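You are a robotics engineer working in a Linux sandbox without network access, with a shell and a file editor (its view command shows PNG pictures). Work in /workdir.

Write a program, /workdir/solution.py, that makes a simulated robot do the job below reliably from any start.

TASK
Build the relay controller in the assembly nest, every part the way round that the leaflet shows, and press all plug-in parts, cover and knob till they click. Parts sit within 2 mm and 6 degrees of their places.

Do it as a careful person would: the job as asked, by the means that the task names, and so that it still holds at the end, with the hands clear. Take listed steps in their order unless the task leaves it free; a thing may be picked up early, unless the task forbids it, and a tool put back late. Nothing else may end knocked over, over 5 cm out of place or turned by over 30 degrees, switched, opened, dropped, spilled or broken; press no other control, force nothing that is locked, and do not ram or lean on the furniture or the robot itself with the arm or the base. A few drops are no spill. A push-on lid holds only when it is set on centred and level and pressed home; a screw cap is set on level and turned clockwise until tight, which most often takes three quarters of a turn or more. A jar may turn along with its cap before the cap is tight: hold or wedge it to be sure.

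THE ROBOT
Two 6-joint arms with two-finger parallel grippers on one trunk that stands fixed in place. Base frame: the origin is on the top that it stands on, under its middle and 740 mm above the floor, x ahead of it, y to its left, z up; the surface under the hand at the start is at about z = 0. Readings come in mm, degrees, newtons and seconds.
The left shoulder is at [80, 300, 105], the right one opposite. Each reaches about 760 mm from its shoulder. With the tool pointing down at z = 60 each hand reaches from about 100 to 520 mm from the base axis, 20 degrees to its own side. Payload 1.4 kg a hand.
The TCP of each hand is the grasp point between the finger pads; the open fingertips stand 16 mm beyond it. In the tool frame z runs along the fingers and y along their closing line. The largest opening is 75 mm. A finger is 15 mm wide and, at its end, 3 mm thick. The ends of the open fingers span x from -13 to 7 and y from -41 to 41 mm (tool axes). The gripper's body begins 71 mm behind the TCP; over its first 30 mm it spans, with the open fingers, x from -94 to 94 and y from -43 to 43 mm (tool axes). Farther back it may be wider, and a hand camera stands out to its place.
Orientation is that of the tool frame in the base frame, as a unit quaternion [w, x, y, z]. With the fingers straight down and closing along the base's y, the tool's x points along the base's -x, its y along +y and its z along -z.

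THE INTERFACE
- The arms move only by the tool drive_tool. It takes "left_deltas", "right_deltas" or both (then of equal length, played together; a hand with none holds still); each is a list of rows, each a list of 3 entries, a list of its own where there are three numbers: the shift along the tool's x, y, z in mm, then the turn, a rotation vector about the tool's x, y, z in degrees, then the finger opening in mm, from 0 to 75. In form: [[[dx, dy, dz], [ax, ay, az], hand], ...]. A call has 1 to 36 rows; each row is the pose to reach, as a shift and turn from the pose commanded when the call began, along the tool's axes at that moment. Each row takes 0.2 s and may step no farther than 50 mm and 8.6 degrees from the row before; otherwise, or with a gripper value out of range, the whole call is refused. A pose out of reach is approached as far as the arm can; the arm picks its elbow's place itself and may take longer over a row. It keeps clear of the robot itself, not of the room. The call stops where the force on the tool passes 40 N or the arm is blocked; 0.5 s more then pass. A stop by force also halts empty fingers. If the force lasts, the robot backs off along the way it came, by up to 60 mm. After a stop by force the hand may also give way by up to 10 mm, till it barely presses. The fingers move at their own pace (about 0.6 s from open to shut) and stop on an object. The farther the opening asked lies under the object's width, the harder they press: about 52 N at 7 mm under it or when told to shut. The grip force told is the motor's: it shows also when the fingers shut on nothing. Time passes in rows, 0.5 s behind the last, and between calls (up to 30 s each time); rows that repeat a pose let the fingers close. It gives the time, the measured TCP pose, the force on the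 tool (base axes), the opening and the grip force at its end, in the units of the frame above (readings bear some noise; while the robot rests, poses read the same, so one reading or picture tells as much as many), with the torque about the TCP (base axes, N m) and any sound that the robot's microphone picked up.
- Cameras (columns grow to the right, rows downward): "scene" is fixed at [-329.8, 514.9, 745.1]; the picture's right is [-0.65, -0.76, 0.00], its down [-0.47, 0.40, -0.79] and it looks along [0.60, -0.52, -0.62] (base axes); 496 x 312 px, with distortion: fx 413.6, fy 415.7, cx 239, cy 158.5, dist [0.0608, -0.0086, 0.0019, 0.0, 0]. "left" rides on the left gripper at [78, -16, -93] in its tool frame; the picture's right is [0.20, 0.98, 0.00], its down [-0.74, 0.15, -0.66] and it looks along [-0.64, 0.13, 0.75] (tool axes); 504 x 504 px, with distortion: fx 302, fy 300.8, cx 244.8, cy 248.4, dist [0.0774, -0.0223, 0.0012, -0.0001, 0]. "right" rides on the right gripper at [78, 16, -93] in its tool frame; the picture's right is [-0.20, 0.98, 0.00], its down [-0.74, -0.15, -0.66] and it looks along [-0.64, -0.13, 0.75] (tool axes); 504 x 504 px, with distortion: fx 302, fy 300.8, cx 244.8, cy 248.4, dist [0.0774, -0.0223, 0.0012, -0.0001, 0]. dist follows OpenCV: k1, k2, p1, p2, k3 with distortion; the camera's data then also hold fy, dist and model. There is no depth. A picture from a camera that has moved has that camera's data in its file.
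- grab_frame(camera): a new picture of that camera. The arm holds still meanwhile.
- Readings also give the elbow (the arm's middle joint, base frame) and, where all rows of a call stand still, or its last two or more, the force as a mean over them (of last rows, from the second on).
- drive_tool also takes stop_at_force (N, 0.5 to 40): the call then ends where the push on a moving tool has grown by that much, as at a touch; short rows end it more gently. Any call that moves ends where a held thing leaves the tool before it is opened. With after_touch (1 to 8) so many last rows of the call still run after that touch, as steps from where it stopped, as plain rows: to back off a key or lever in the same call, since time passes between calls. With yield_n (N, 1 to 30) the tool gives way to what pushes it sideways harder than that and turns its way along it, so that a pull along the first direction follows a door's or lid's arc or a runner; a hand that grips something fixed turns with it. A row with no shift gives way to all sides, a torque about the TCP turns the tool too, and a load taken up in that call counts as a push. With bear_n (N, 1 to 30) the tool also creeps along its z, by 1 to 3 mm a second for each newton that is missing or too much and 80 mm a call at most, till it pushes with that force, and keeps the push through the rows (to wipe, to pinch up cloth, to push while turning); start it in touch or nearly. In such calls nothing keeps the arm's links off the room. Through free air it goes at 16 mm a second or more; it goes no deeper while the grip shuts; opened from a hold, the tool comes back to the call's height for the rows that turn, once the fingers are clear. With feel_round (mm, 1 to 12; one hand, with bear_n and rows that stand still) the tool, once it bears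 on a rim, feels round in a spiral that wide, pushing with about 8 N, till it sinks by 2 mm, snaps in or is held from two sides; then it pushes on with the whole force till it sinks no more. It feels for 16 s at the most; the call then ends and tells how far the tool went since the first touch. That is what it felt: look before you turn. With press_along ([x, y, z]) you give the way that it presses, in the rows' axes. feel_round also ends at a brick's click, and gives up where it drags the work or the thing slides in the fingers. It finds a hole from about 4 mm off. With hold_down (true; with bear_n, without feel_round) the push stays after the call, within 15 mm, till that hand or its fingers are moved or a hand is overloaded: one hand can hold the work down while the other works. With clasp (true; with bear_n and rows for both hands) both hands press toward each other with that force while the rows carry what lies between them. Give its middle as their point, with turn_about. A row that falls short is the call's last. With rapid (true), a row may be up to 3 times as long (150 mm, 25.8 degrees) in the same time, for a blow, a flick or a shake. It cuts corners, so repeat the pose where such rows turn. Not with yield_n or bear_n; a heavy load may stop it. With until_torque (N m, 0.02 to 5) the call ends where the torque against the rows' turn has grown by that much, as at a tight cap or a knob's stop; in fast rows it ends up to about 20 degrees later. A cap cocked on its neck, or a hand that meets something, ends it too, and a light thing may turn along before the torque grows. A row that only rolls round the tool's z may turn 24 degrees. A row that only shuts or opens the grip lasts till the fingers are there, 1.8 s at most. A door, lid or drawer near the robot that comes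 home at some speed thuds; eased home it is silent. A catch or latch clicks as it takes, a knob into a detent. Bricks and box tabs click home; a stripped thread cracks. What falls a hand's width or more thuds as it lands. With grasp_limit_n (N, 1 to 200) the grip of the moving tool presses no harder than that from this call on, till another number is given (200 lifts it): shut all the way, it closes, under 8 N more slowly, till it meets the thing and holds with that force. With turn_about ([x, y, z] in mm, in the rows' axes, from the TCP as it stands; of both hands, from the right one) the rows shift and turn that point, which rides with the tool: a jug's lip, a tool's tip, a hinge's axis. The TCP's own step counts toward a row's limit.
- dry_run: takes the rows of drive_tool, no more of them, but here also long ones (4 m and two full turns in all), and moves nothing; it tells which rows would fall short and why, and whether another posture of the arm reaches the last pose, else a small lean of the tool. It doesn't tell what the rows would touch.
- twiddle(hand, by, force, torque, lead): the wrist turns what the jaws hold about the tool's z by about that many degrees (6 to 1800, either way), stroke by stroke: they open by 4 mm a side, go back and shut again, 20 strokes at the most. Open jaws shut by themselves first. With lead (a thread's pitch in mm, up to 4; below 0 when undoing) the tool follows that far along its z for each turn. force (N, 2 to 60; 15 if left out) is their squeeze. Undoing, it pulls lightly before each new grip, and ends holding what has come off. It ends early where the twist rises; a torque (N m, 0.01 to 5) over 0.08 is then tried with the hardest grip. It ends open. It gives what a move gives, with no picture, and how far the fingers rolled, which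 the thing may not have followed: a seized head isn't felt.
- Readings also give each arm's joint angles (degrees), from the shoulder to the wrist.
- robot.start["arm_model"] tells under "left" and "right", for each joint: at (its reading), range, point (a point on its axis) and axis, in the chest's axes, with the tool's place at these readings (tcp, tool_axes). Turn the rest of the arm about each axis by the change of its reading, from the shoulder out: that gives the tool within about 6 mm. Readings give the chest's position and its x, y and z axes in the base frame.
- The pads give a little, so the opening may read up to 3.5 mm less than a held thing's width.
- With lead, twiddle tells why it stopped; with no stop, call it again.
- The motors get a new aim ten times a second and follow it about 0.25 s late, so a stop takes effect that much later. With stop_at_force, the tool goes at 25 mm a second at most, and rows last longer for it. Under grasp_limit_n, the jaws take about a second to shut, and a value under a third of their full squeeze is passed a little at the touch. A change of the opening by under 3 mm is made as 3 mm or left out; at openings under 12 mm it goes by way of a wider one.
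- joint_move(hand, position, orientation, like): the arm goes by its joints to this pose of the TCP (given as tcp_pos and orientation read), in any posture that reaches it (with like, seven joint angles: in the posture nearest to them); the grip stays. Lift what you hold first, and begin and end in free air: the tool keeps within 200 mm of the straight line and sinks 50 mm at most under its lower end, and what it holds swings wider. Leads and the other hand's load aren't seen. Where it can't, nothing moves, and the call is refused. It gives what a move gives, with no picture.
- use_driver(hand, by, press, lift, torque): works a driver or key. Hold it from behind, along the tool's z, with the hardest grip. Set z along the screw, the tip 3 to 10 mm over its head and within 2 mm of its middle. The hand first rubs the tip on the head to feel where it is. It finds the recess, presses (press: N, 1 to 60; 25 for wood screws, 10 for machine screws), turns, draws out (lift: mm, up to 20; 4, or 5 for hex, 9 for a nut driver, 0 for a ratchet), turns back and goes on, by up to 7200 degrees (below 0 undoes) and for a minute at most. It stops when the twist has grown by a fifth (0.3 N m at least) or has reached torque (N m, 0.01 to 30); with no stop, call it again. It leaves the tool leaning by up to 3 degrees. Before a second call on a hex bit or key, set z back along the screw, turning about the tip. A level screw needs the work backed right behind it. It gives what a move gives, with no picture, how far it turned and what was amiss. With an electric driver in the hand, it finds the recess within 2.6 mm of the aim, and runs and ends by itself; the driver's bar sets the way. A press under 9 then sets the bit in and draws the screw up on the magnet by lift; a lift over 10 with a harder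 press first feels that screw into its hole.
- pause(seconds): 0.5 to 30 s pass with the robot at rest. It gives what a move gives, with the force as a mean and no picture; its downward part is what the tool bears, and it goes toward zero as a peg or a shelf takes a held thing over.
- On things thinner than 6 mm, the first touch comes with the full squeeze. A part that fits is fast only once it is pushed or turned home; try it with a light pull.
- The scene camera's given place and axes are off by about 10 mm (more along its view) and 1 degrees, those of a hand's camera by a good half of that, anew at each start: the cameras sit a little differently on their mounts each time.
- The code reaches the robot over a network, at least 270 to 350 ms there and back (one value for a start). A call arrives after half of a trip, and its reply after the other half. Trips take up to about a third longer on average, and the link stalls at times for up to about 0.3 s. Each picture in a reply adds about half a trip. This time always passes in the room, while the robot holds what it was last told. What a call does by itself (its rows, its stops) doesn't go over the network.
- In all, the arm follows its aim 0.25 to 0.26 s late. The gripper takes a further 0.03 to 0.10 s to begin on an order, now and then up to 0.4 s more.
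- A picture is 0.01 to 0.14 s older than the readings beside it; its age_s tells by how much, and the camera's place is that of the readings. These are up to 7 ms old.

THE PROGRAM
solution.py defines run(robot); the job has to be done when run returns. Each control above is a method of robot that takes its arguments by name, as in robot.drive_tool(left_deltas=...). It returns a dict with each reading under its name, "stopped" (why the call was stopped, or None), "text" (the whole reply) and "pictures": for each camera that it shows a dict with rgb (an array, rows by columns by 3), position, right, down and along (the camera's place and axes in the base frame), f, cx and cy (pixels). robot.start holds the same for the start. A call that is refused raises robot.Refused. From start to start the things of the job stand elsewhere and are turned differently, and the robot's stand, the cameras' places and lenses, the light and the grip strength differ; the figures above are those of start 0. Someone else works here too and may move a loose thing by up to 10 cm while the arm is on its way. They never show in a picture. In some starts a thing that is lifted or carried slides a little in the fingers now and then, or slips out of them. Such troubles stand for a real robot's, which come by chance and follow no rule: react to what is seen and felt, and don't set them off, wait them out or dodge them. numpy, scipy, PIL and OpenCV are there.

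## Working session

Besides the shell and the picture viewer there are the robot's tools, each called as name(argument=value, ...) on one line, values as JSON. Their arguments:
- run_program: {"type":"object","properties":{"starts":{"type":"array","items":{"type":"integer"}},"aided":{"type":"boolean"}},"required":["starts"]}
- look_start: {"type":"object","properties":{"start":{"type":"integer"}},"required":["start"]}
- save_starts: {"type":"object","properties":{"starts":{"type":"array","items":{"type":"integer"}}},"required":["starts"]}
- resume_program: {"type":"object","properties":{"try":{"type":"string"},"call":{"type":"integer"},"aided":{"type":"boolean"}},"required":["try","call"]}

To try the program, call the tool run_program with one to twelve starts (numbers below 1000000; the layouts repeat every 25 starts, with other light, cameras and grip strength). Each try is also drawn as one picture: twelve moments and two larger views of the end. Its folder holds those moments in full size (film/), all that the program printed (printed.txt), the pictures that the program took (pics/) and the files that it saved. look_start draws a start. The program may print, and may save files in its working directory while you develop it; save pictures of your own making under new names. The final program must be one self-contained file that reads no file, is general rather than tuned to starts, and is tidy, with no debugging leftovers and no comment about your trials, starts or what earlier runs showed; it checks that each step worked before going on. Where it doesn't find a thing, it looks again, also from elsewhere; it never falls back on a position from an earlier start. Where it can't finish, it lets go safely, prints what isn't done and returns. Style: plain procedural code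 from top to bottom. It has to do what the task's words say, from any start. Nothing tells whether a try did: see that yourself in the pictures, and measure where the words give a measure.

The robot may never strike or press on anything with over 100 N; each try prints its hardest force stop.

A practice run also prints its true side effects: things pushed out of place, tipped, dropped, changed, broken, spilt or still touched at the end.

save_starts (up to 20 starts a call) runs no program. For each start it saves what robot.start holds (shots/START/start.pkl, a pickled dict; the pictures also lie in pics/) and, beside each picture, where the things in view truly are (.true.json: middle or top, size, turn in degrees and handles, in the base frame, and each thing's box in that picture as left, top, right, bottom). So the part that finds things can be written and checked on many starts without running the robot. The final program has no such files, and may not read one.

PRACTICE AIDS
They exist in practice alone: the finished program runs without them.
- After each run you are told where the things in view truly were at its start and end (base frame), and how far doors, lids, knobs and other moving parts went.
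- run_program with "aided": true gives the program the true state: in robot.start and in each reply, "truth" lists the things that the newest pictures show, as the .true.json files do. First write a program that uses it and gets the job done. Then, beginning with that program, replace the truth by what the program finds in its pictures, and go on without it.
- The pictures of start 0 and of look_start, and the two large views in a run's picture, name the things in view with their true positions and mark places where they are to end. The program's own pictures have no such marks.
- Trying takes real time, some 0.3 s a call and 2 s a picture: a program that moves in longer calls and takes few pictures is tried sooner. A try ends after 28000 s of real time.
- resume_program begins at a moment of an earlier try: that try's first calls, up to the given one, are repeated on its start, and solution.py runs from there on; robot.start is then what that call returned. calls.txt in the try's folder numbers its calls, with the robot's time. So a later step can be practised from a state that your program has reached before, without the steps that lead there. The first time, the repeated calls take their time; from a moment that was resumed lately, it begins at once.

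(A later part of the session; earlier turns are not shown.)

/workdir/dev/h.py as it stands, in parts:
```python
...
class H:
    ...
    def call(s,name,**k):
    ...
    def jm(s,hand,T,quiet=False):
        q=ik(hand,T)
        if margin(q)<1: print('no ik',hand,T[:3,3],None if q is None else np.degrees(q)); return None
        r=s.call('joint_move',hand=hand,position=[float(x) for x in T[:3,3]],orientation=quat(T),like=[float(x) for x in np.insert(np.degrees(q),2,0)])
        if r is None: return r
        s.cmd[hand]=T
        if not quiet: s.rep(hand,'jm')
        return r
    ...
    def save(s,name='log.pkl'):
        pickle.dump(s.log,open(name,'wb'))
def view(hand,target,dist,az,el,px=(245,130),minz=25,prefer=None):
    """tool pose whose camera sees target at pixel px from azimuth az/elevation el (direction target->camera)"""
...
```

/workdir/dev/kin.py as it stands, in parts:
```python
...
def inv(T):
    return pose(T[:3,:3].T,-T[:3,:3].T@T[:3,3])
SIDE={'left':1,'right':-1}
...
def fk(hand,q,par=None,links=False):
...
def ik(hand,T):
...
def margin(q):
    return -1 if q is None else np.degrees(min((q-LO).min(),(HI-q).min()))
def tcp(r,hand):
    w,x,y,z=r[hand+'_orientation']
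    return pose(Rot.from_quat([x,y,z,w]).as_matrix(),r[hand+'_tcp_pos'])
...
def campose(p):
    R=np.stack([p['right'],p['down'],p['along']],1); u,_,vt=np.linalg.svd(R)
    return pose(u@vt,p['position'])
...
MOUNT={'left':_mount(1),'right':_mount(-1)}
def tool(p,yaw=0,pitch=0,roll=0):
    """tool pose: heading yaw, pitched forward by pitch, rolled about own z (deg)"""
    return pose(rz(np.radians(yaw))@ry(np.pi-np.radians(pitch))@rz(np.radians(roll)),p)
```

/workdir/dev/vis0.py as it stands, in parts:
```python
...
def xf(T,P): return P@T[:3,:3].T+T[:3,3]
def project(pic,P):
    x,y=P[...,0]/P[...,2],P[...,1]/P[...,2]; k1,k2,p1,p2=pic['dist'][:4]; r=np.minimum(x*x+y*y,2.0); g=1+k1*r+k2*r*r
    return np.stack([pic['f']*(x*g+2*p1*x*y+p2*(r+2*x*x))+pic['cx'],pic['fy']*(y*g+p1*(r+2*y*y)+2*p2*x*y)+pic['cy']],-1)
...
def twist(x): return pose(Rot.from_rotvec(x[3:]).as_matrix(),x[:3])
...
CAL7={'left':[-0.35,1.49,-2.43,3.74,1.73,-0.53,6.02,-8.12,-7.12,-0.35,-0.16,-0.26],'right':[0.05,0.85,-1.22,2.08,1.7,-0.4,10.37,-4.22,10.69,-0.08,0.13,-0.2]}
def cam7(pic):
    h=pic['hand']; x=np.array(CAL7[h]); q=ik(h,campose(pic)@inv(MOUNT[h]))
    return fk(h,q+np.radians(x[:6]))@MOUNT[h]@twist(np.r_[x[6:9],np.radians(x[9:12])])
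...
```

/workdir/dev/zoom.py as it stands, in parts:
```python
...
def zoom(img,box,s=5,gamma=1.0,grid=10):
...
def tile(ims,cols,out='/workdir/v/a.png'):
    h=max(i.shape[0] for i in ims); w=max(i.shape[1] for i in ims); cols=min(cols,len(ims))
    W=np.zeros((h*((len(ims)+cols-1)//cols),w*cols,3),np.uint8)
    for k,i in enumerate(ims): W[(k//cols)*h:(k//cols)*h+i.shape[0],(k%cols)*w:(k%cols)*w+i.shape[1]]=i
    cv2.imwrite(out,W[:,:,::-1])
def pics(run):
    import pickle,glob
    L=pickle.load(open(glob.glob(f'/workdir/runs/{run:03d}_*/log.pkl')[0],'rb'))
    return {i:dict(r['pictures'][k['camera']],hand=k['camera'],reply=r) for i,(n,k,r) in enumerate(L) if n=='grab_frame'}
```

View /workdir/start0/pics/000_scene.png

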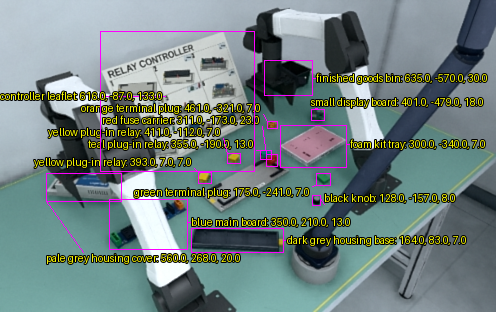

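```bash
cd /workdir; cat solution.py; ls runs/007_start25 runs/007_start25/pics | head -80; cat shots/0/pics/000_scene.true.json | python3 -c "
import json,sys
d=json.load(sys.stdin)
for t in (d if isinstance(d,list) else d['things']): print(t)
"
```

```text
import sys,os
sys.path.insert(0,'/workdir/dev')
from h import *
free=lambda p: not ((p[:,0]>495+p[:,2]*.55)&(p[:,1]>-330)&(p[:,1]<150)).any() and (np.hypot(p[:,0],p[:,1])>110).all()
def up(T):
    for dz in (60,45,30,15,0):
        U=T.copy(); U[2,3]+=dz
        if margin(ik(HAND,U))>1: return U
def plan():
    L=[]
    for name,hand,p,minz,vs in (
      ('relay','right',(393,7,7),22,[(a,40,85) for a in (150,200,250,300)]+[(180,80,140)]),
      ('relay2','right',(411,-112,7),22,[(a,35,85) for a in (110,160,210,260)]),
      ('fuse','right',(311,-173,20),45,[(a,25,95) for a in (120,180,240,300)]),
      ('green','right',(175,-241,7),22,[(a,45,95) for a in (0,60,120,180,240,300)]+[(180,80,140)]),
      ('orange','right',(461,-321,7),25,[(a,40,85) for a in (100,150,200,250,300)]+[(180,80,140)]),
      ('disp','right',(401,-479,15),25,[(a,35,105) for a in (40,90,140,190,240,290)]+[(150,80,160)]),
      ('knob','right',(128,-157,8),25,[(a,45,95) for a in (0,270)]),
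      ('board','right',(350,150,10),42,[(-100,45,110),(-130,40,110),(-90,50,200)]),
      ('base','right',(200,110,7),30,[(-90,45,190),(-45,50,170),(-60,75,200)]),
      ('board','left',(350,260,10),40,[(a,50,120) for a in (180,90,0)]+[(180,80,150)]),
      ('board','left',(350,160,10),40,[(a,50,120) for a in (180,270,0)]+[(180,80,150)]),
      ('board','left',(350,210,10),40,[(180,45,170),(180,70,190),(130,55,190),(230,55,190),(0,70,190)]),
      ('base','left',(164,83,7),30,[(136,60,190),(100,50,190),(46,60,200),(136,85,200)]),
      ('cover','left',(560,268,20),55,[(132,45,190),(180,45,200),(222,40,200),(132,75,200),(270,50,200)]),
      ('nest','left',(300,-55,8),55,[(a,e,240) for a,e in((90,45),(90,70),(140,55),(180,65),(45,60),(0,75),(120,85))]),
      ('nest','right',(300,-55,8),55,[(a,e,d) for a,e,d in((-90,45,240),(-90,70,220),(-140,55,220),(180,65,200),(-45,60,240),(0,75,220),(-120,85,300),(180,45,300))]),
      ):
        for az,el,d in vs:
            T=next((U for dd in (0,10,20,30) for U in [view(hand,p,d+dd,az,el,px=(245,60 if d<130 else 110),minz=minz,prefer=free)] if U is not None),None)
            if T is not None: L.append((name,hand,T))
            else: print('skip',name,az,el)
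    return L
def run(robot):
    global HAND
    h=H(robot)
    home={'right':tool([300,-400,220],-20,20),'left':tool([300,400,220],20,20)}
    for k in home: h.jm(k,home[k],1)
    HAND='right'
    for name,hand,T in plan():
        if hand!=HAND: h.jm(HAND,home[HAND],1); HAND=hand
        h.jm(hand,up(T),1); h.jm(hand,T,1); h.call('grab_frame',camera=hand); print(name,len(h.log)-1,h.last['stopped'],end='; '); h.jm(hand,up(T),1)
    h.save()
if __name__=='__main__': print(len(plan()))
runs/007_start25:
calls.txt
film
film.png
log.pkl
pics
printed.txt
solution.py

runs/007_start25/pics:
000_left.json
000_left.png
000_right.json
000_right.png
000_scene.json
000_scene.png
006_right.json
006_right.png
010_right.json
010_right.png
015_right.json
015_right.png
020_right.json
020_right.png
025_right.json
025_right.png
029_right.json
029_right.png
034_right.json
034_right.png
039_right.json
039_right.png
044_right.json
044_right.png
048_right.json
048_right.png
053_right.json
053_right.png
058_right.json
058_right.png
063_right.json
063_right.png
067_right.json
067_right.png
072_right.json
072_right.png
077_right.json
077_right.png
082_right.json
082_right.png
086_right.json
086_right.png
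091_right.json
091_right.png
096_right.json
096_right.png
101_right.json
101_right.png
105_right.json
105_right.png
110_right.json
110_right.png
115_right.json
115_right.png
119_right.json
119_right.png
124_right.json
124_right.png
129_right.json
129_right.png
133_right.json
133_right.png
138_right.json
138_right.png
143_right.json
143_right.png
147_right.json
147_right.png
152_right.json
152_right.png
{'name': 'dark grey housing base', 'centre': [164.0, 83.0, 7.0], 'size': [213.0, 56.0, 14.0], 'yaw': 46.0, 'tilt': 0, 'foot_top_z': [0.0, 14.0], 'box': [191, 228, 283, 252]}
{'name': 'blue main board', 'centre': [350.0, 210.0, 13.0], 'size': [192.0, 44.0, 27.0], 'yaw': -90.0, 'tilt': 0, 'foot_top_z': [0.0, 27.0], 'box': [109, 199, 187, 249]}
{'name': 'yellow plug-in relay', 'centre': [393.0, 7.0, 7.0], 'size': [13.0, 29.0, 30.0], 'yaw': -144.0, 'tilt': 90, 'foot_top_z': [0.0, 13.0], 'box': [198, 172, 211, 183]}
{'name': 'teal plug-in relay', 'centre': [355.0, -190.0, 13.0], 'size': [13.0, 29.0, 30.0], 'yaw': 0.0, 'tilt': 76, 'foot_top_z': [-1.0, 27.0], 'box': [260, 150, 271, 159]}
{'name': 'yellow plug-in relay', 'centre': [411.0, -112.0, 7.0], 'size': [13.0, 29.0, 30.0], 'yaw': 19.0, 'tilt': 90, 'foot_top_z': [0.0, 13.0], 'box': [227, 153, 240, 163]}
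{'name': 'red fuse carrier', 'centre': [311.0, -173.0, 23.0], 'size': [10.0, 32.0, 27.0], 'yaw': 170.0, 'tilt': 8, 'foot_top_z': [7.0, 39.0], 'box': [266, 154, 277, 166]}
{'name': 'green terminal plug', 'centre': [175.0, -241.0, 7.0], 'size': [13.0, 31.0, 27.0], 'yaw': -100.0, 'tilt': 90, 'foot_top_z': [0.0, 13.0], 'box': [316, 173, 330, 185]}
{'name': 'orange terminal plug', 'centre': [461.0, -321.0, 7.0], 'size': [13.0, 24.0, 27.0], 'yaw': 106.0, 'tilt': 90, 'foot_top_z': [0.0, 13.0], 'box': [267, 121, 277, 128]}
{'name': 'small display board', 'centre': [401.0, -479.0, 18.0], 'size': [40.0, 44.0, 35.0], 'yaw': -52.0, 'tilt': 0, 'foot_top_z': [0.0, 35.0], 'box': [311, 109, 324, 120]}
{'name': 'pale grey housing cover', 'centre': [560.0, 268.0, 20.0], 'size': [204.0, 56.0, 39.0], 'yaw': 42.0, 'tilt': 0, 'foot_top_z': [0.0, 39.0], 'box': [46, 173, 121, 201]}
{'name': 'black knob', 'centre': [128.0, -157.0, 8.0], 'size': [20.0, 20.0, 16.0], 'yaw': 67.0, 'tilt': 0, 'foot_top_z': [0.0, 16.0], 'box': [312, 195, 320, 205]}
{'name': 'foam kit tray', 'centre': [300.0, -340.0, 7.0], 'size': [176.0, 112.0, 14.0], 'yaw': -90.0, 'tilt': 0, 'foot_top_z': [0.0, 14.0], 'box': [280, 125, 346, 167]}
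{'name': 'controller leaflet', 'centre': [616.0, -87.0, 133.0], 'size': [420.0, 193.0, 265.0], 'yaw': -89.0, 'tilt': 0, 'foot_top_z': [0.0, 265.0], 'box': [100, 31, 254, 171]}
{'name': 'finished goods bin', 'centre': [635.0, -570.0, 30.0], 'size': [150.0, 110.0, 60.0], 'yaw': -90.0, 'tilt': 0, 'foot_top_z': [0.0, 60.0], 'box': [264, 60, 312, 95]}
```

```bash
cd /workdir/dev; cat > /tmp/a.py <<'E'
import sys; sys.path.insert(0,'/workdir/dev')
from vis0 import *; from zoom import *
P=pics(7)
print(list(P))
ims=[]
for i in P:
    if 5<=i<=49:
        p=P[i]; C=cam7(p)
        tgt=(393,7,7) if i<=21 else (411,-112,7) if i<=37 else (311,-173,20)
        u=project(p,xf(inv(C),np.array([tgt],float)))[0].astype(int)
        im=zoom(p['rgb'],[u[0]-80,u[1]-80,u[0]+80,u[1]+80],2.5,.7); cv2.putText(im,str(i),(340,390),0,.7,(255,0,0),2); ims.append(im)
tile(ims,4)
E
python3 /tmp/a.py
```

```text
[5, 9, 13, 17, 21, 25, 29, 33, 37, 41, 45, 49, 53, 56, 60, 64, 68, 72, 76, 80, 84, 88, 92, 96, 100, 104, 108, 112, 116, 120, 124, 128, 132, 136, 141, 145, 149, 153, 157, 161, 165, 169, 173, 177, 181, 185, 189, 193, 197, 201, 205, 209, 213, 217, 221, 225, 229, 233, 237, 241, 246, 250, 254, 258, 262, 266, 270]
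```

View /workdir/v/a.png

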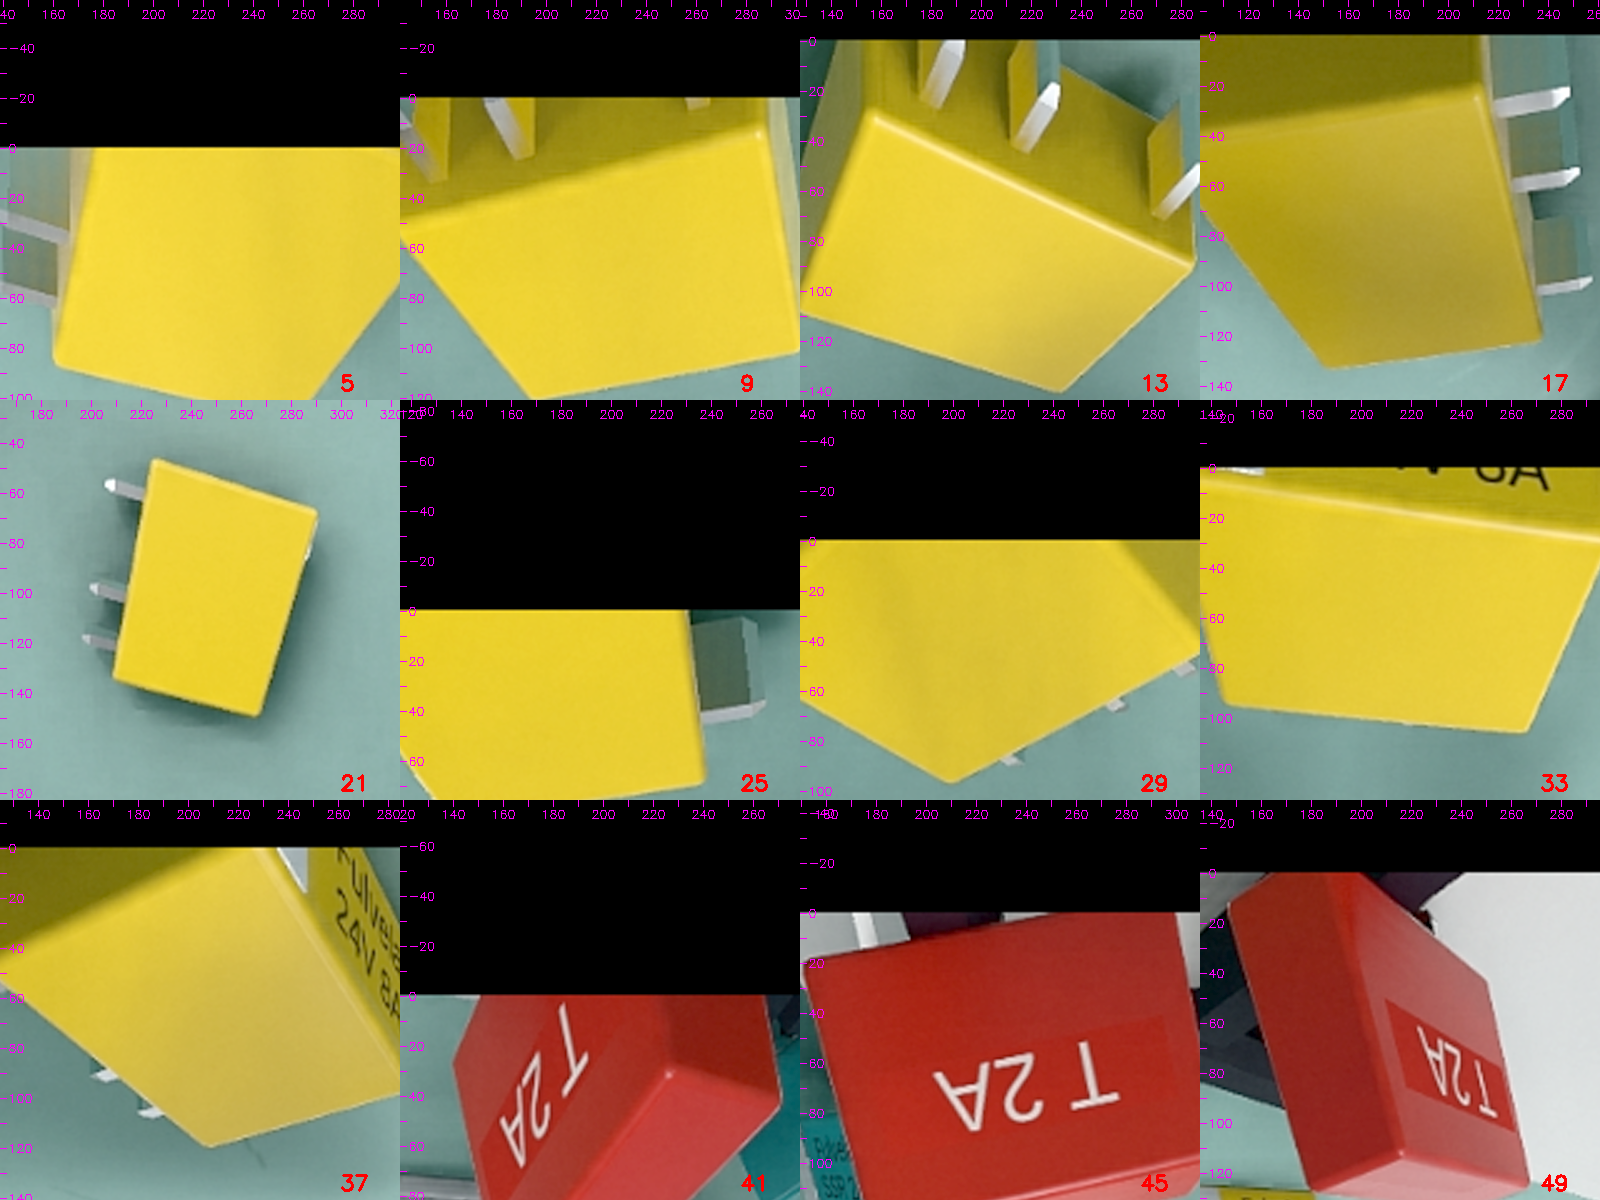

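```bash
cd /workdir/dev; cat > /tmp/a.py <<'E'
import sys; sys.path.insert(0,'/workdir/dev')
from vis0 import *; from zoom import *
P=pics(6)
print([(i,P[i]['hand'],P[i]['reply']['left_finger_gap']) for i in P])
ims=[]
for i in (45,47,49,51):
    p=P[i]
    im=zoom(p['rgb'],[60,150,504,504],1.8,.5,20); cv2.putText(im,str(i),(340,390),0,.7,(255,0,0),2); ims.append(im)
tile(ims,2)
E
python3 /tmp/a.py
```

```text
Traceback (most recent call last):
  File "/tmp/a.py", line 4, in <module>
    print([(i,P[i]['hand'],P[i]['reply']['left_finger_gap']) for i in P])
                           ~~~~~~~~~~~~~^^^^^^^^^^^^^^^^^^^
KeyError: 'left_finger_gap'
```

View /workdir/v/a.png

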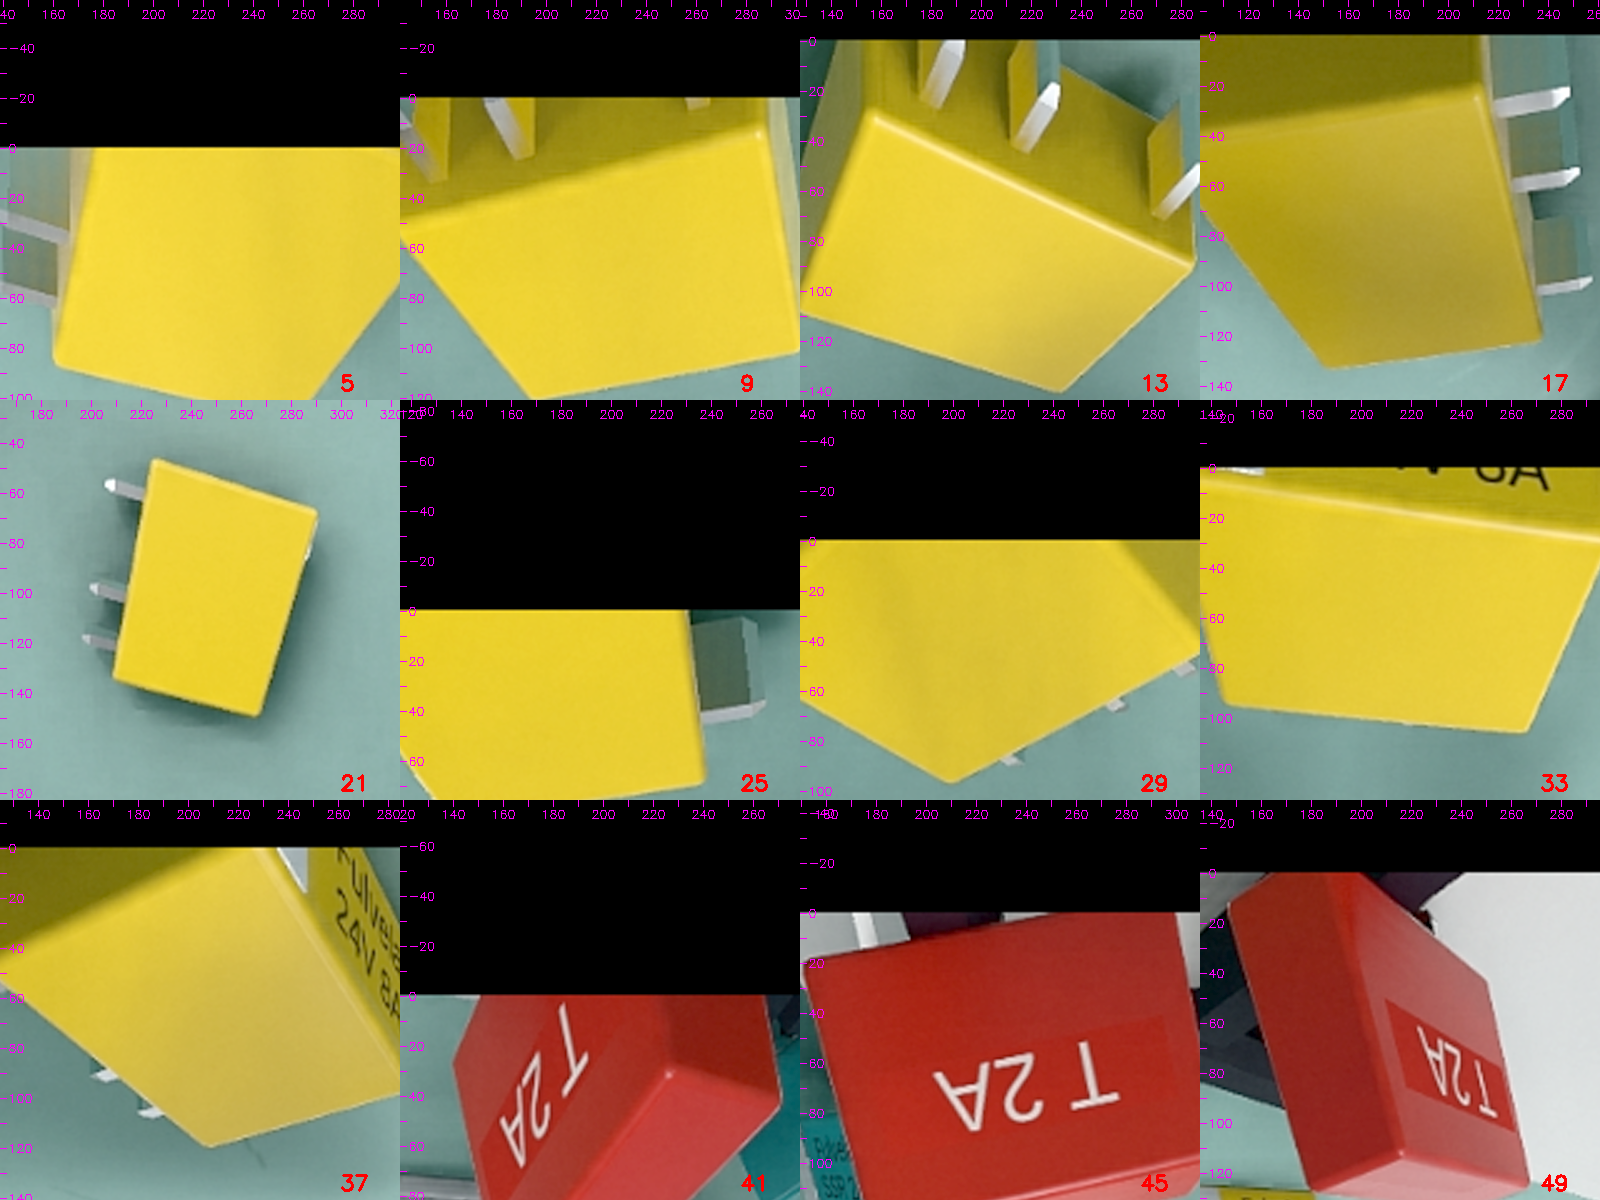

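```bash
cd /workdir/dev; python3 - <<'E'
s=open('zoom.py').read()
s=s[:s.index('def pics(run)')]+'''def log(run):
    import pickle,glob
    return pickle.load(open(glob.glob(f'/workdir/runs/{run:03d}_*/log.pkl')[0],'rb'))
def pics(run):
    out={}
    for i,(n,k,r) in enumerate(log(run)):
        if 'left_tcp_pos' in r: last=r
        if n=='grab_frame': out[i]=dict(r['pictures'][k['camera']],hand=k['camera'],reply=last,truth=r.get('truth'))
    return out
'''
open('zoom.py','w').write(s)
E
python3 /tmp/a.py && echo ok
```

```text
[(4, 'right', 75.0), (6, 'right', 75.0), (8, 'right', 75.0), (10, 'right', 75.0), (12, 'right', 75.0), (17, 'right', 75.0), (19, 'right', 75.0), (23, 'right', 75.0), (25, 'right', 75.0), (29, 'right', 75.0), (31, 'right', 75.0), (35, 'right', 0.0), (37, 'right', 0.0), (41, 'right', 30.0), (43, 'right', 30.0), (45, 'left', 74.8), (47, 'left', 39.6), (49, 'left', 19.6), (51, 'left', 0.0), (55, 'right', 0.0), (57, 'right', 0.0), (59, 'right', 0.0), (61, 'right', 0.0), (63, 'right', 0.0), (65, 'right', 0.0), (67, 'right', 0.0), (69, 'right', 0.0), (71, 'right', 0.0)]
ok
```

View /workdir/v/a.png

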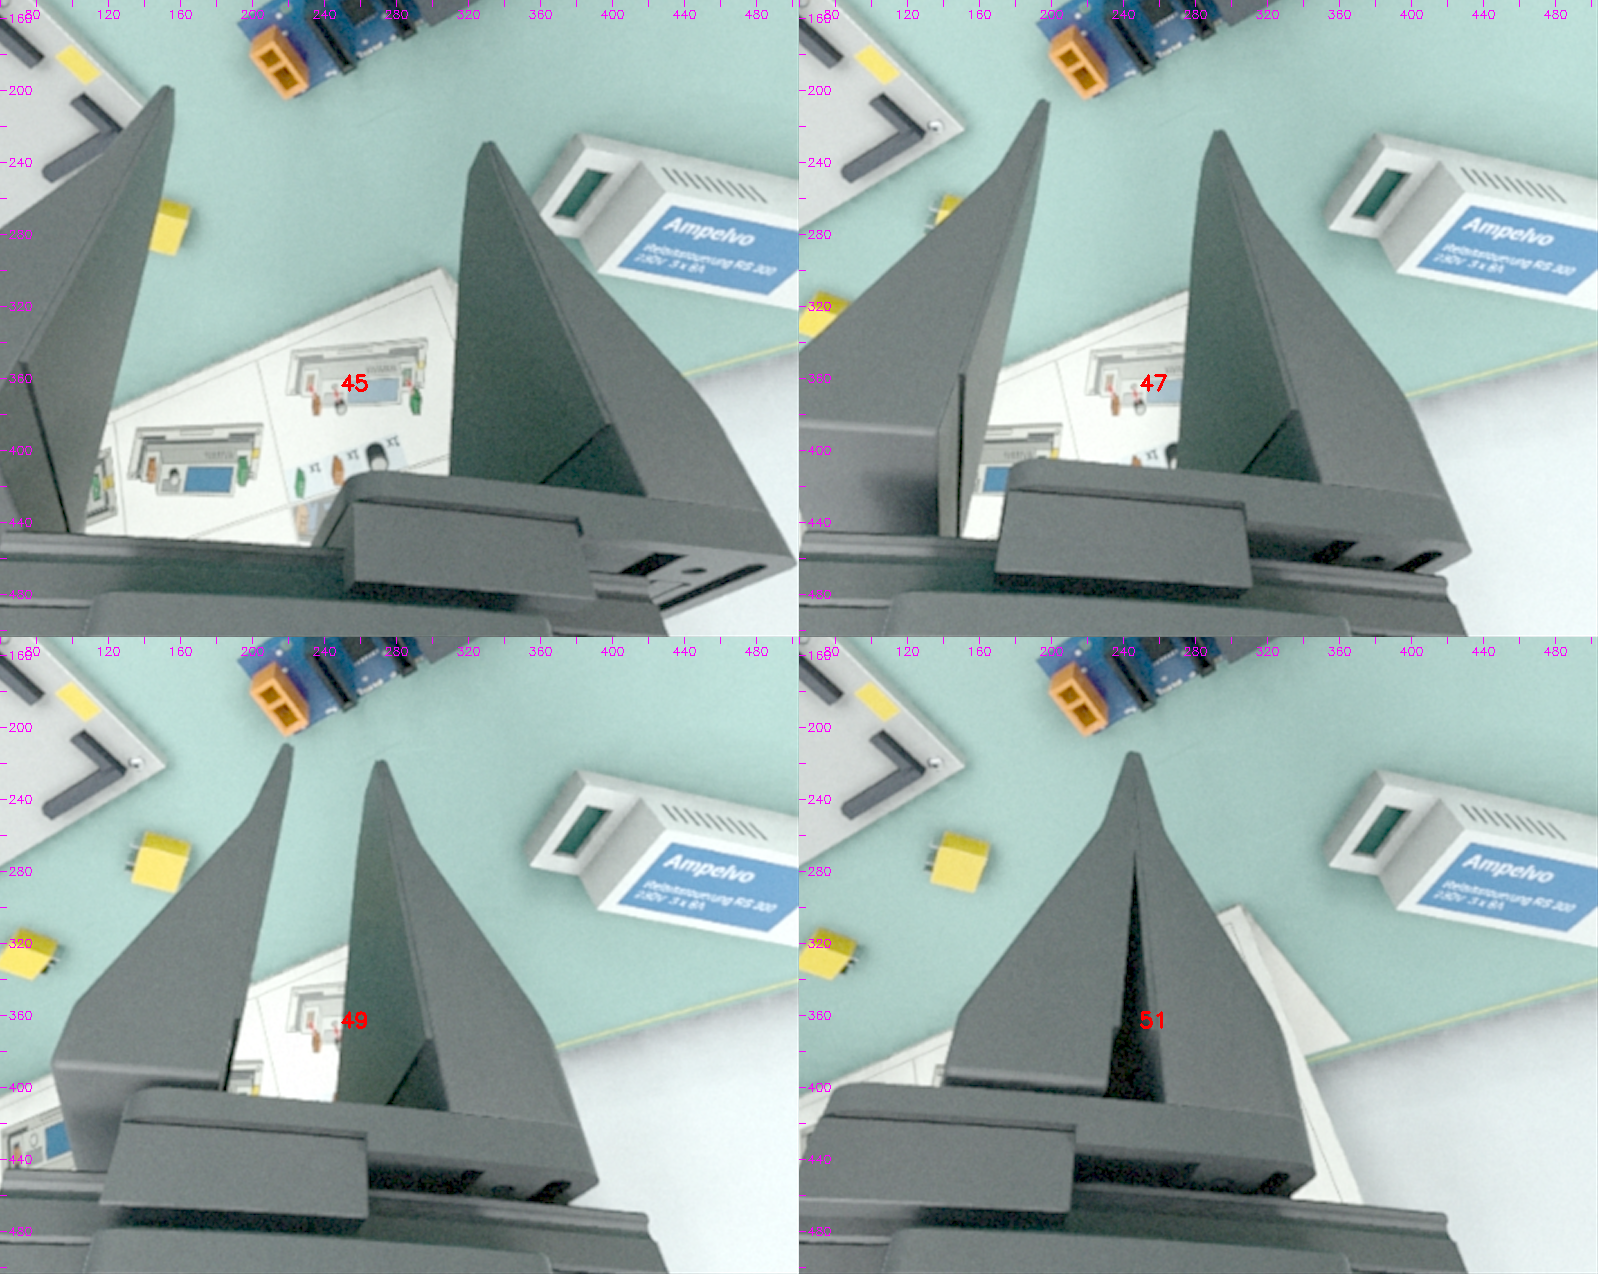

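```bash
cd /workdir/dev; cat > /tmp/a.py <<'E'
import sys; sys.path.insert(0,'/workdir/dev')
from vis0 import *; from zoom import *
P=pics(6)
ims=[]
for i in (17,19,23,25,29,31,35,37,41):
    p=P[i]; T=tcp(p['reply'],'left'); u=project(p,xf(inv(campose(p))@T,np.array([[0,0,-25.]])))[0].astype(int)
    im=zoom(p['rgb'],[u[0]-105,max(0,u[1]-105),u[0]+105,max(0,u[1]-105)+210],2.5,.45,20); cv2.putText(im,str(i),(340,390),0,.7,(255,0,0),2); ims.append(im)
tile(ims,3)
E
python3 /tmp/a.py && echo ok
```

```text
ok
```

View /workdir/v/a.png

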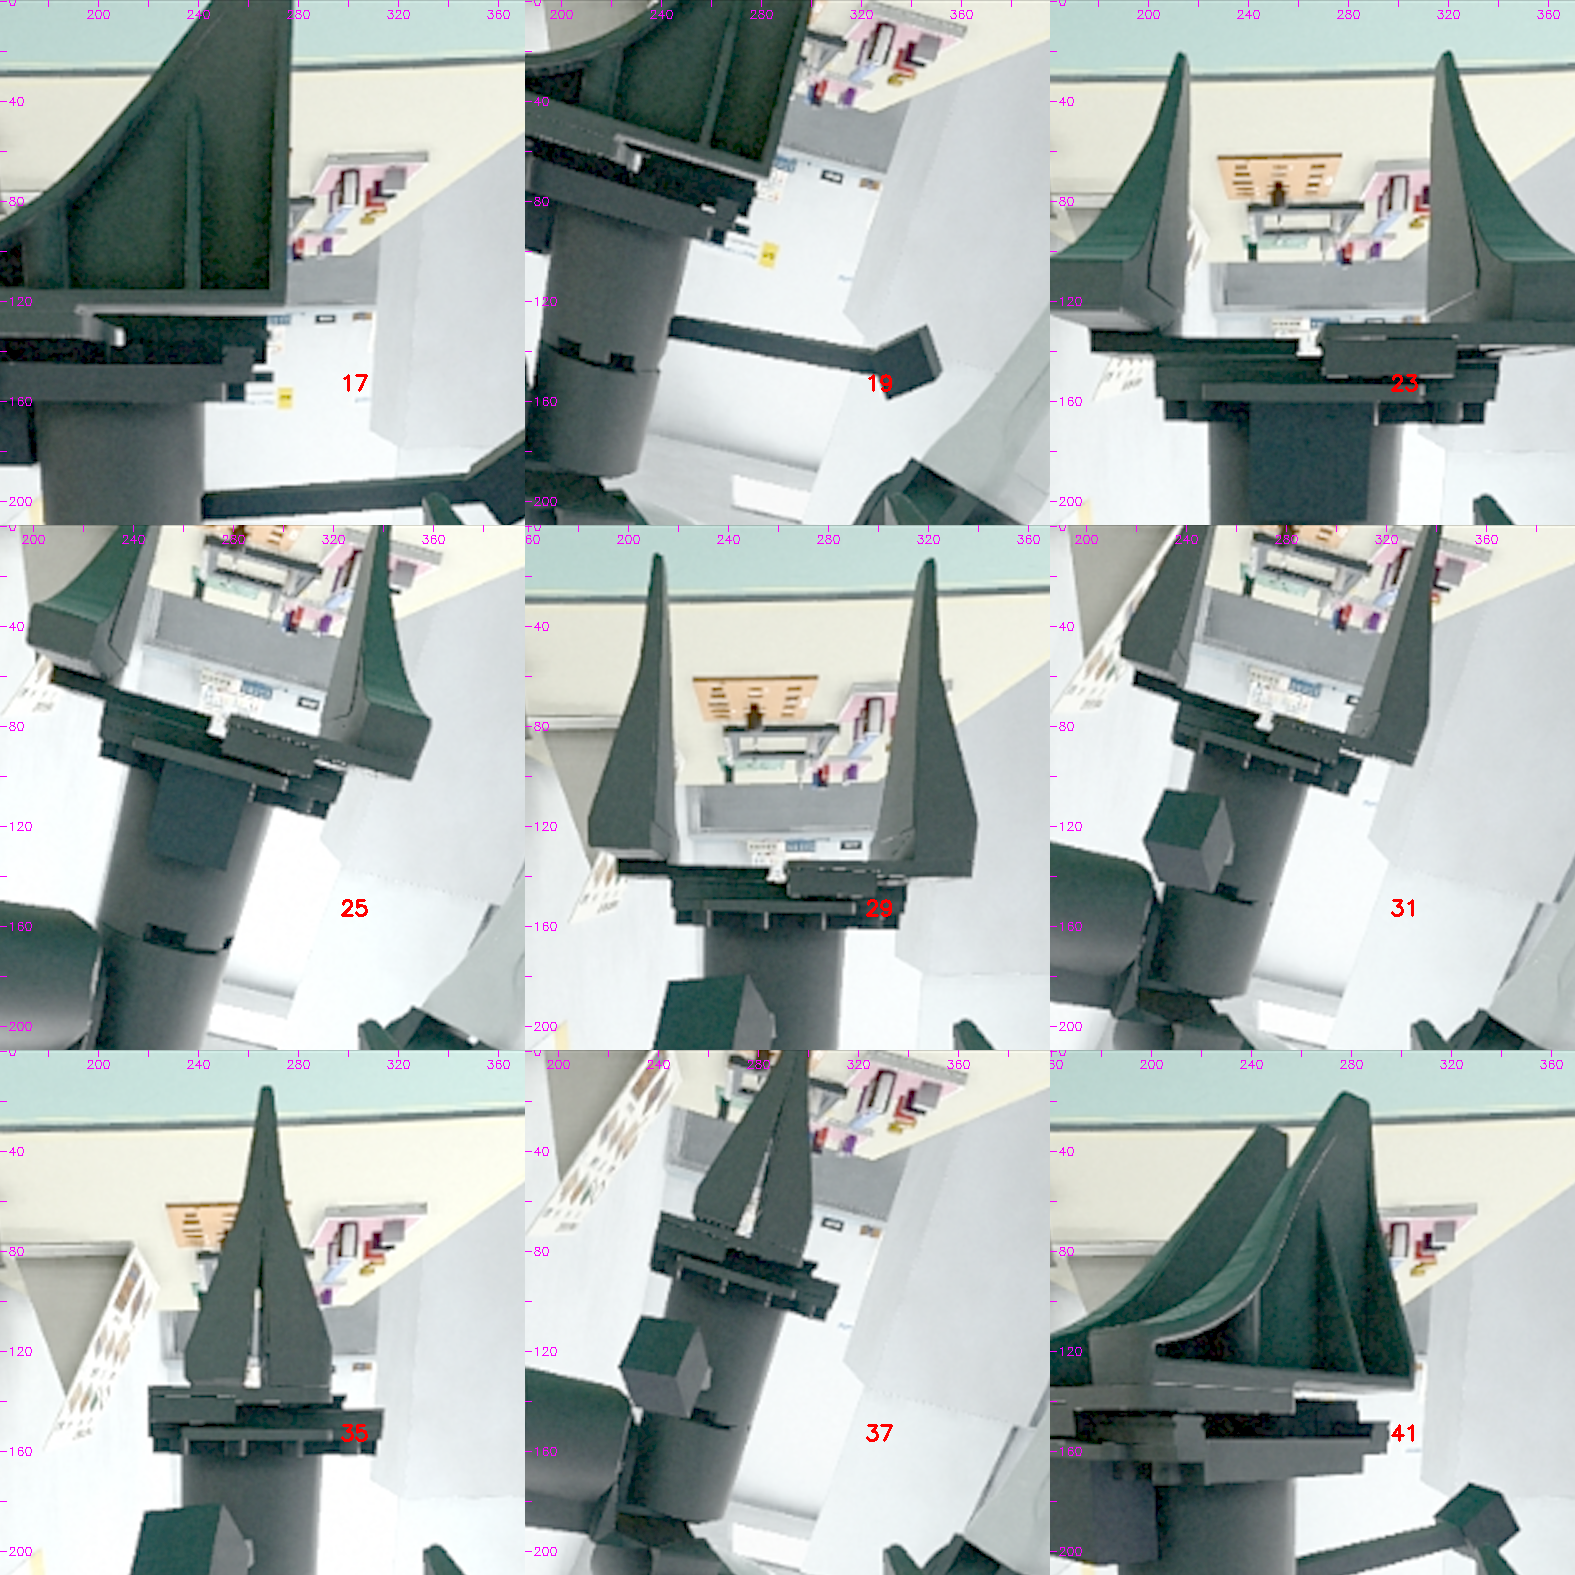

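```bash
cd /workdir; cat > solution.py <<'E'
import sys,os
sys.path.insert(0,'/workdir/dev')
from h import *
from vis0 import CAL7,twist
import kin
free=lambda p: not ((p[:,0]>495+p[:,2]*.55)&(p[:,1]>-330)&(p[:,1]<150)).any() and (np.hypot(p[:,0],p[:,1])>110).all()
def mount(hand):
    x=np.array(CAL7[hand]); return MOUNT[hand]@twist(np.r_[x[6:9],np.radians(x[9:12])])
def corr(hand,T):
    q=ik(hand,T@MOUNT[hand]@inv(mount(hand)))
    if q is None: return None
    q=q-np.radians(CAL7[hand][:6])
    return fk(hand,q) if margin(q)>1.5 else None
def up(hand,T):
    for dz in (60,45,30,15,0):
        U=T.copy(); U[2,3]+=dz
        if margin(ik(hand,U))>1: return U
def plan():
    L=[]
    for name,hand,p,minz,vs in (
      ('relay','right',(393,7,7),30,[(a,e,115) for a,e in ((150,40),(200,40),(250,45),(300,45),(180,70))]),
      ('relay2','right',(411,-112,7),35,[(a,35,115) for a in (110,160,210,260)]),
      ('fuse','right',(311,-173,20),50,[(a,e,125) for a,e in ((120,25),(170,20),(240,25),(300,25),(350,35),(180,75))]),
      ('green','right',(175,-241,7),30,[(a,40,115) for a in (0,60,120,180,240,300)]+[(180,75,140)]),
      ('orange','right',(461,-321,7),30,[(a,35,115) for a in (100,150,200,250,300)]+[(180,75,140)]),
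      ('disp','right',(401,-479,15),30,[(a,e,125) for a,e in((40,25),(90,25),(128,15),(170,25),(218,15),(260,25),(308,30))]+[(150,80,160)]),
      ('knob','right',(128,-157,8),30,[(0,40,115),(270,40,115),(270,80,140)]),
      ('base','left',(115,134,7),35,[(136,50,130),(60,50,130),(226,60,130),(316,60,130)]),
      ('base','left',(213,134,7),35,[(136,50,130),(46,50,130),(226,50,130),(316,55,130),(136,80,140)]),
      ):
        for az,el,d in vs:
            T=next((V for dd in (0,10,20,30) for U in [view(hand,p,d+dd,az,el,px=(245,120),minz=minz,prefer=free)] if U is not None for V in [corr(hand,U)] if V is not None),None)
            if T is not None: L.append((name,hand,T))
            else: print('skip',name,az,el)
    return L
def run(robot):
    h=H(robot)
    home={'right':tool([300,-400,220],-20,20),'left':tool([300,400,220],20,20)}
    for k in home: h.jm(k,home[k],1)
    def grab(hand,name): h.call('grab_frame',camera=hand); print(name,len(h.log)-1,h.last['stopped'] or '',end='; ')
    def op(hand,g): h.call('drive_tool',**{hand+'_deltas':[[[0,0,0],[0,0,0],g]]*3})
    for hand,s in SIDE.items():
        h.jm(hand,tool([300,480*s,90],40*s,0,0),1)
        for g in (75,55,35,15,0): op(hand,g); grab(hand,'own%d'%g)
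        h.jm(hand,home[hand],1)
    op('left',40)
    V=corr('right',view('right',(300,120,125),190,-90,0,px=(245,115),minz=30) if view('right',(300,120,125),190,-90,0,px=(245,115),minz=30) is not None else view('right',(300,120,125),190,-90,10,px=(245,115),minz=30))
    h.jm('right',V,1)
    for roll in (0,-30,-60,-90,30,60,90):
        h.jm('left',tool([300,120,105],0,0,roll),1); grab('right','side%d'%roll)
    h.jm('left',home['left'],1); HAND='right'; h.jm('right',home['right'],1); op('left',0)
    for name,hand,T in plan():
        if hand!=HAND: h.jm(HAND,home[HAND],1); HAND=hand
        h.jm(hand,up(hand,T),1); h.jm(hand,T,1); grab(hand,name); h.jm(hand,up(hand,T),1)
    h.save()
if __name__=='__main__':
    print(len(plan())); print(view('right',(300,120,125),190,-90,0,px=(245,115),minz=30),view('right',(300,120,125),190,-90,10,px=(245,115),minz=30))
E
sed -i 's/(115,134,7)/(122,40,7)/; s/(213,134,7)/(206,126,7)/' solution.py; python3 solution.py
```

```text
skip fuse 300 25
skip fuse 350 35
skip green 0 40
skip green 60 40
skip orange 300 35
skip disp 40 25
skip disp 260 25
skip disp 308 30
skip base 136 50
skip base 60 50
skip base 226 60
skip base 316 60
skip base 316 55
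35
[[  0.2   -0.98   0.   300.07]
 [ -0.29  -0.06   0.96  41.99]
 [ -0.94  -0.19  -0.29 173.3 ]
 [  0.     0.     0.     1.  ]] [[  0.2   -0.98   0.   300.08]
 [ -0.45  -0.09   0.89  51.56]
 [ -0.87  -0.18  -0.46 186.11]
 [  0.     0.     0.     1.  ]]
```

```bash
cd /workdir; python3 - <<'E'
s=open('solution.py').read()
s=s.replace("view('right',(300,120,125),190,","view('right',(300,170,125),225,").replace("tool([300,120,105],0,0,roll)","tool([300,170,105],0,0,roll)")
open('solution.py','w').write(s)
E
python3 solution.py | tail -8
```

```text
35
[[  0.2   -0.98   0.   300.07]
 [ -0.29  -0.06   0.96  56.99]
 [ -0.94  -0.19  -0.29 173.3 ]
 [  0.     0.     0.     1.  ]] [[  0.2   -0.98   0.   300.08]
 [ -0.45  -0.09   0.89  67.09]
 [ -0.87  -0.18  -0.46 192.19]
 [  0.     0.     0.     1.  ]]
```

run_program(starts=[25])

```text
start 25: the program ran to its end; ended at 206 s after 186 calls; force stops 0; side effects: none; picture: runs/008_start25/film.png
truly, at the start (base frame, mm): dark grey housing base middle [164.0, 83.0, 7.0], turned 46.0 degrees; blue main board middle [350.0, 210.0, 13.0], turned -90.0 degrees; yellow plug-in relay middle [393.0, 7.0, 7.0], turned -144.0 degrees; teal plug-in relay middle [355.0, -190.0, 13.0], turned 0.0 degrees; yellow plug-in relay middle [411.0, -112.0, 7.0], turned 19.0 degrees; red fuse carrier middle [311.0, -173.0, 23.0], turned 170.0 degrees; green terminal plug middle [175.0, -241.0, 7.0], turned -100.0 degrees; orange terminal plug middle [461.0, -321.0, 7.0], turned 106.0 degrees; small display board middle [401.0, -479.0, 18.0], turned -52.0 degrees; pale grey housing cover middle [560.0, 268.0, 20.0], turned 42.0 degrees; black knob middle [128.0, -157.0, 8.0], turned 67.0 degrees; foam kit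 tray middle [300.0, -340.0, 7.0], turned -90.0 degrees; controller leaflet middle [616.0, -87.0, 133.0], turned -89.0 degrees; finished goods bin middle [635.0, -570.0, 30.0], turned -90.0 degrees
truly, at the end (base frame, mm): dark grey housing base middle [164.0, 83.0, 7.0], turned 46.0 degrees; blue main board middle [350.0, 210.0, 13.0], turned -90.0 degrees; yellow plug-in relay middle [393.0, 7.0, 7.0], turned -144.0 degrees; teal plug-in relay middle [355.0, -190.0, 13.0], turned 0.0 degrees; yellow plug-in relay middle [411.0, -112.0, 7.0], turned 19.0 degrees; red fuse carrier middle [311.0, -173.0, 23.0], turned 170.0 degrees; green terminal plug middle [175.0, -241.0, 7.0], turned -100.0 degrees; orange terminal plug middle [461.0, -321.0, 7.0], turned 106.0 degrees; small display board middle [401.0, -479.0, 18.0], turned -52.0 degrees; pale grey housing cover middle [560.0, 268.0, 20.0], turned 42.0 degrees; black knob middle [128.0, -157.0, 8.0], turned 67.0 degrees; foam kit tray middle [300.0, -340.0, 7.0], turned -90.0 degrees; controller leaflet middle [616.0, -87.0, 133.0], turned -89.0 degrees; finished goods bin middle [635.0, -570.0, 30.0], turned -90.0 degrees
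own75 5 ; own55 7 ; own35 9 ; own15 11 ; own0 13 ; own75 17 ; own55 19 ; own35 21 ; own15 23 ; own0 25 ; side0 30 ; side-30 32 ; side-60 34 ; side-90 36 ; side30 38 ; side60 40 ; side90 42 ; skip fuse 300 25
skip fuse 350 35
skip green 0 40
skip green 60 40
skip orange 300 35
skip disp 40 25
skip disp 260 25
skip disp 308 30
skip base 136 50
skip base 60 50
skip base 226 60
skip base 316 60
skip base 316 55
relay 48 ; relay 52 ; relay 56 ; relay 60 ; relay 64 ; relay2 68 ; relay2 72 ; relay2 76 ; relay2 80 ; fuse 84 ; fuse 88 ; fuse 92 ; fuse 96 ; green 100 ; REFUSED joint_move it found no way there; nothing moved
green 103 ; green 107 ; green 111 ; green 115 ; orange 119 ; orange 123 ; orange 127 ; orange 131 ; orange 135 ; disp 139 ; disp 143 ; disp 147 ; disp 151 ; disp 155 ; knob 159 ; knob 163 ; knob 167 ; base 172 ; base 176 ; base 180 ; base 184 ;
```

```bash
cd /workdir/dev; cat > /tmp/a.py <<'E'
import sys; sys.path.insert(0,'/workdir/dev')
from vis0 import *; from zoom import *
P=pics(8)
ims=[]
for i in (30,32,34,36,38,42):
    p=P[i]; T=tcp(p['reply'],'left'); u=np.array([245,125])
    im=zoom(p['rgb'],[165,60,325,220],3.3,.45,10); cv2.putText(im,str(i),(440,490),0,.7,(255,0,0),2); ims.append(im)
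tile(ims,3)
ims=[]
for i in (48,52,56,60,64,68,72,76,80,84,88,92):
    p=P[i]
    im=zoom(p['rgb'],[170,45,320,195],2.65,.7,10); cv2.putText(im,str(i),(340,390),0,.7,(255,0,0),2); ims.append(im)
tile(ims,4,'/workdir/v/b.png')
E
python3 /tmp/a.py && echo ok
```

```text
ok
```

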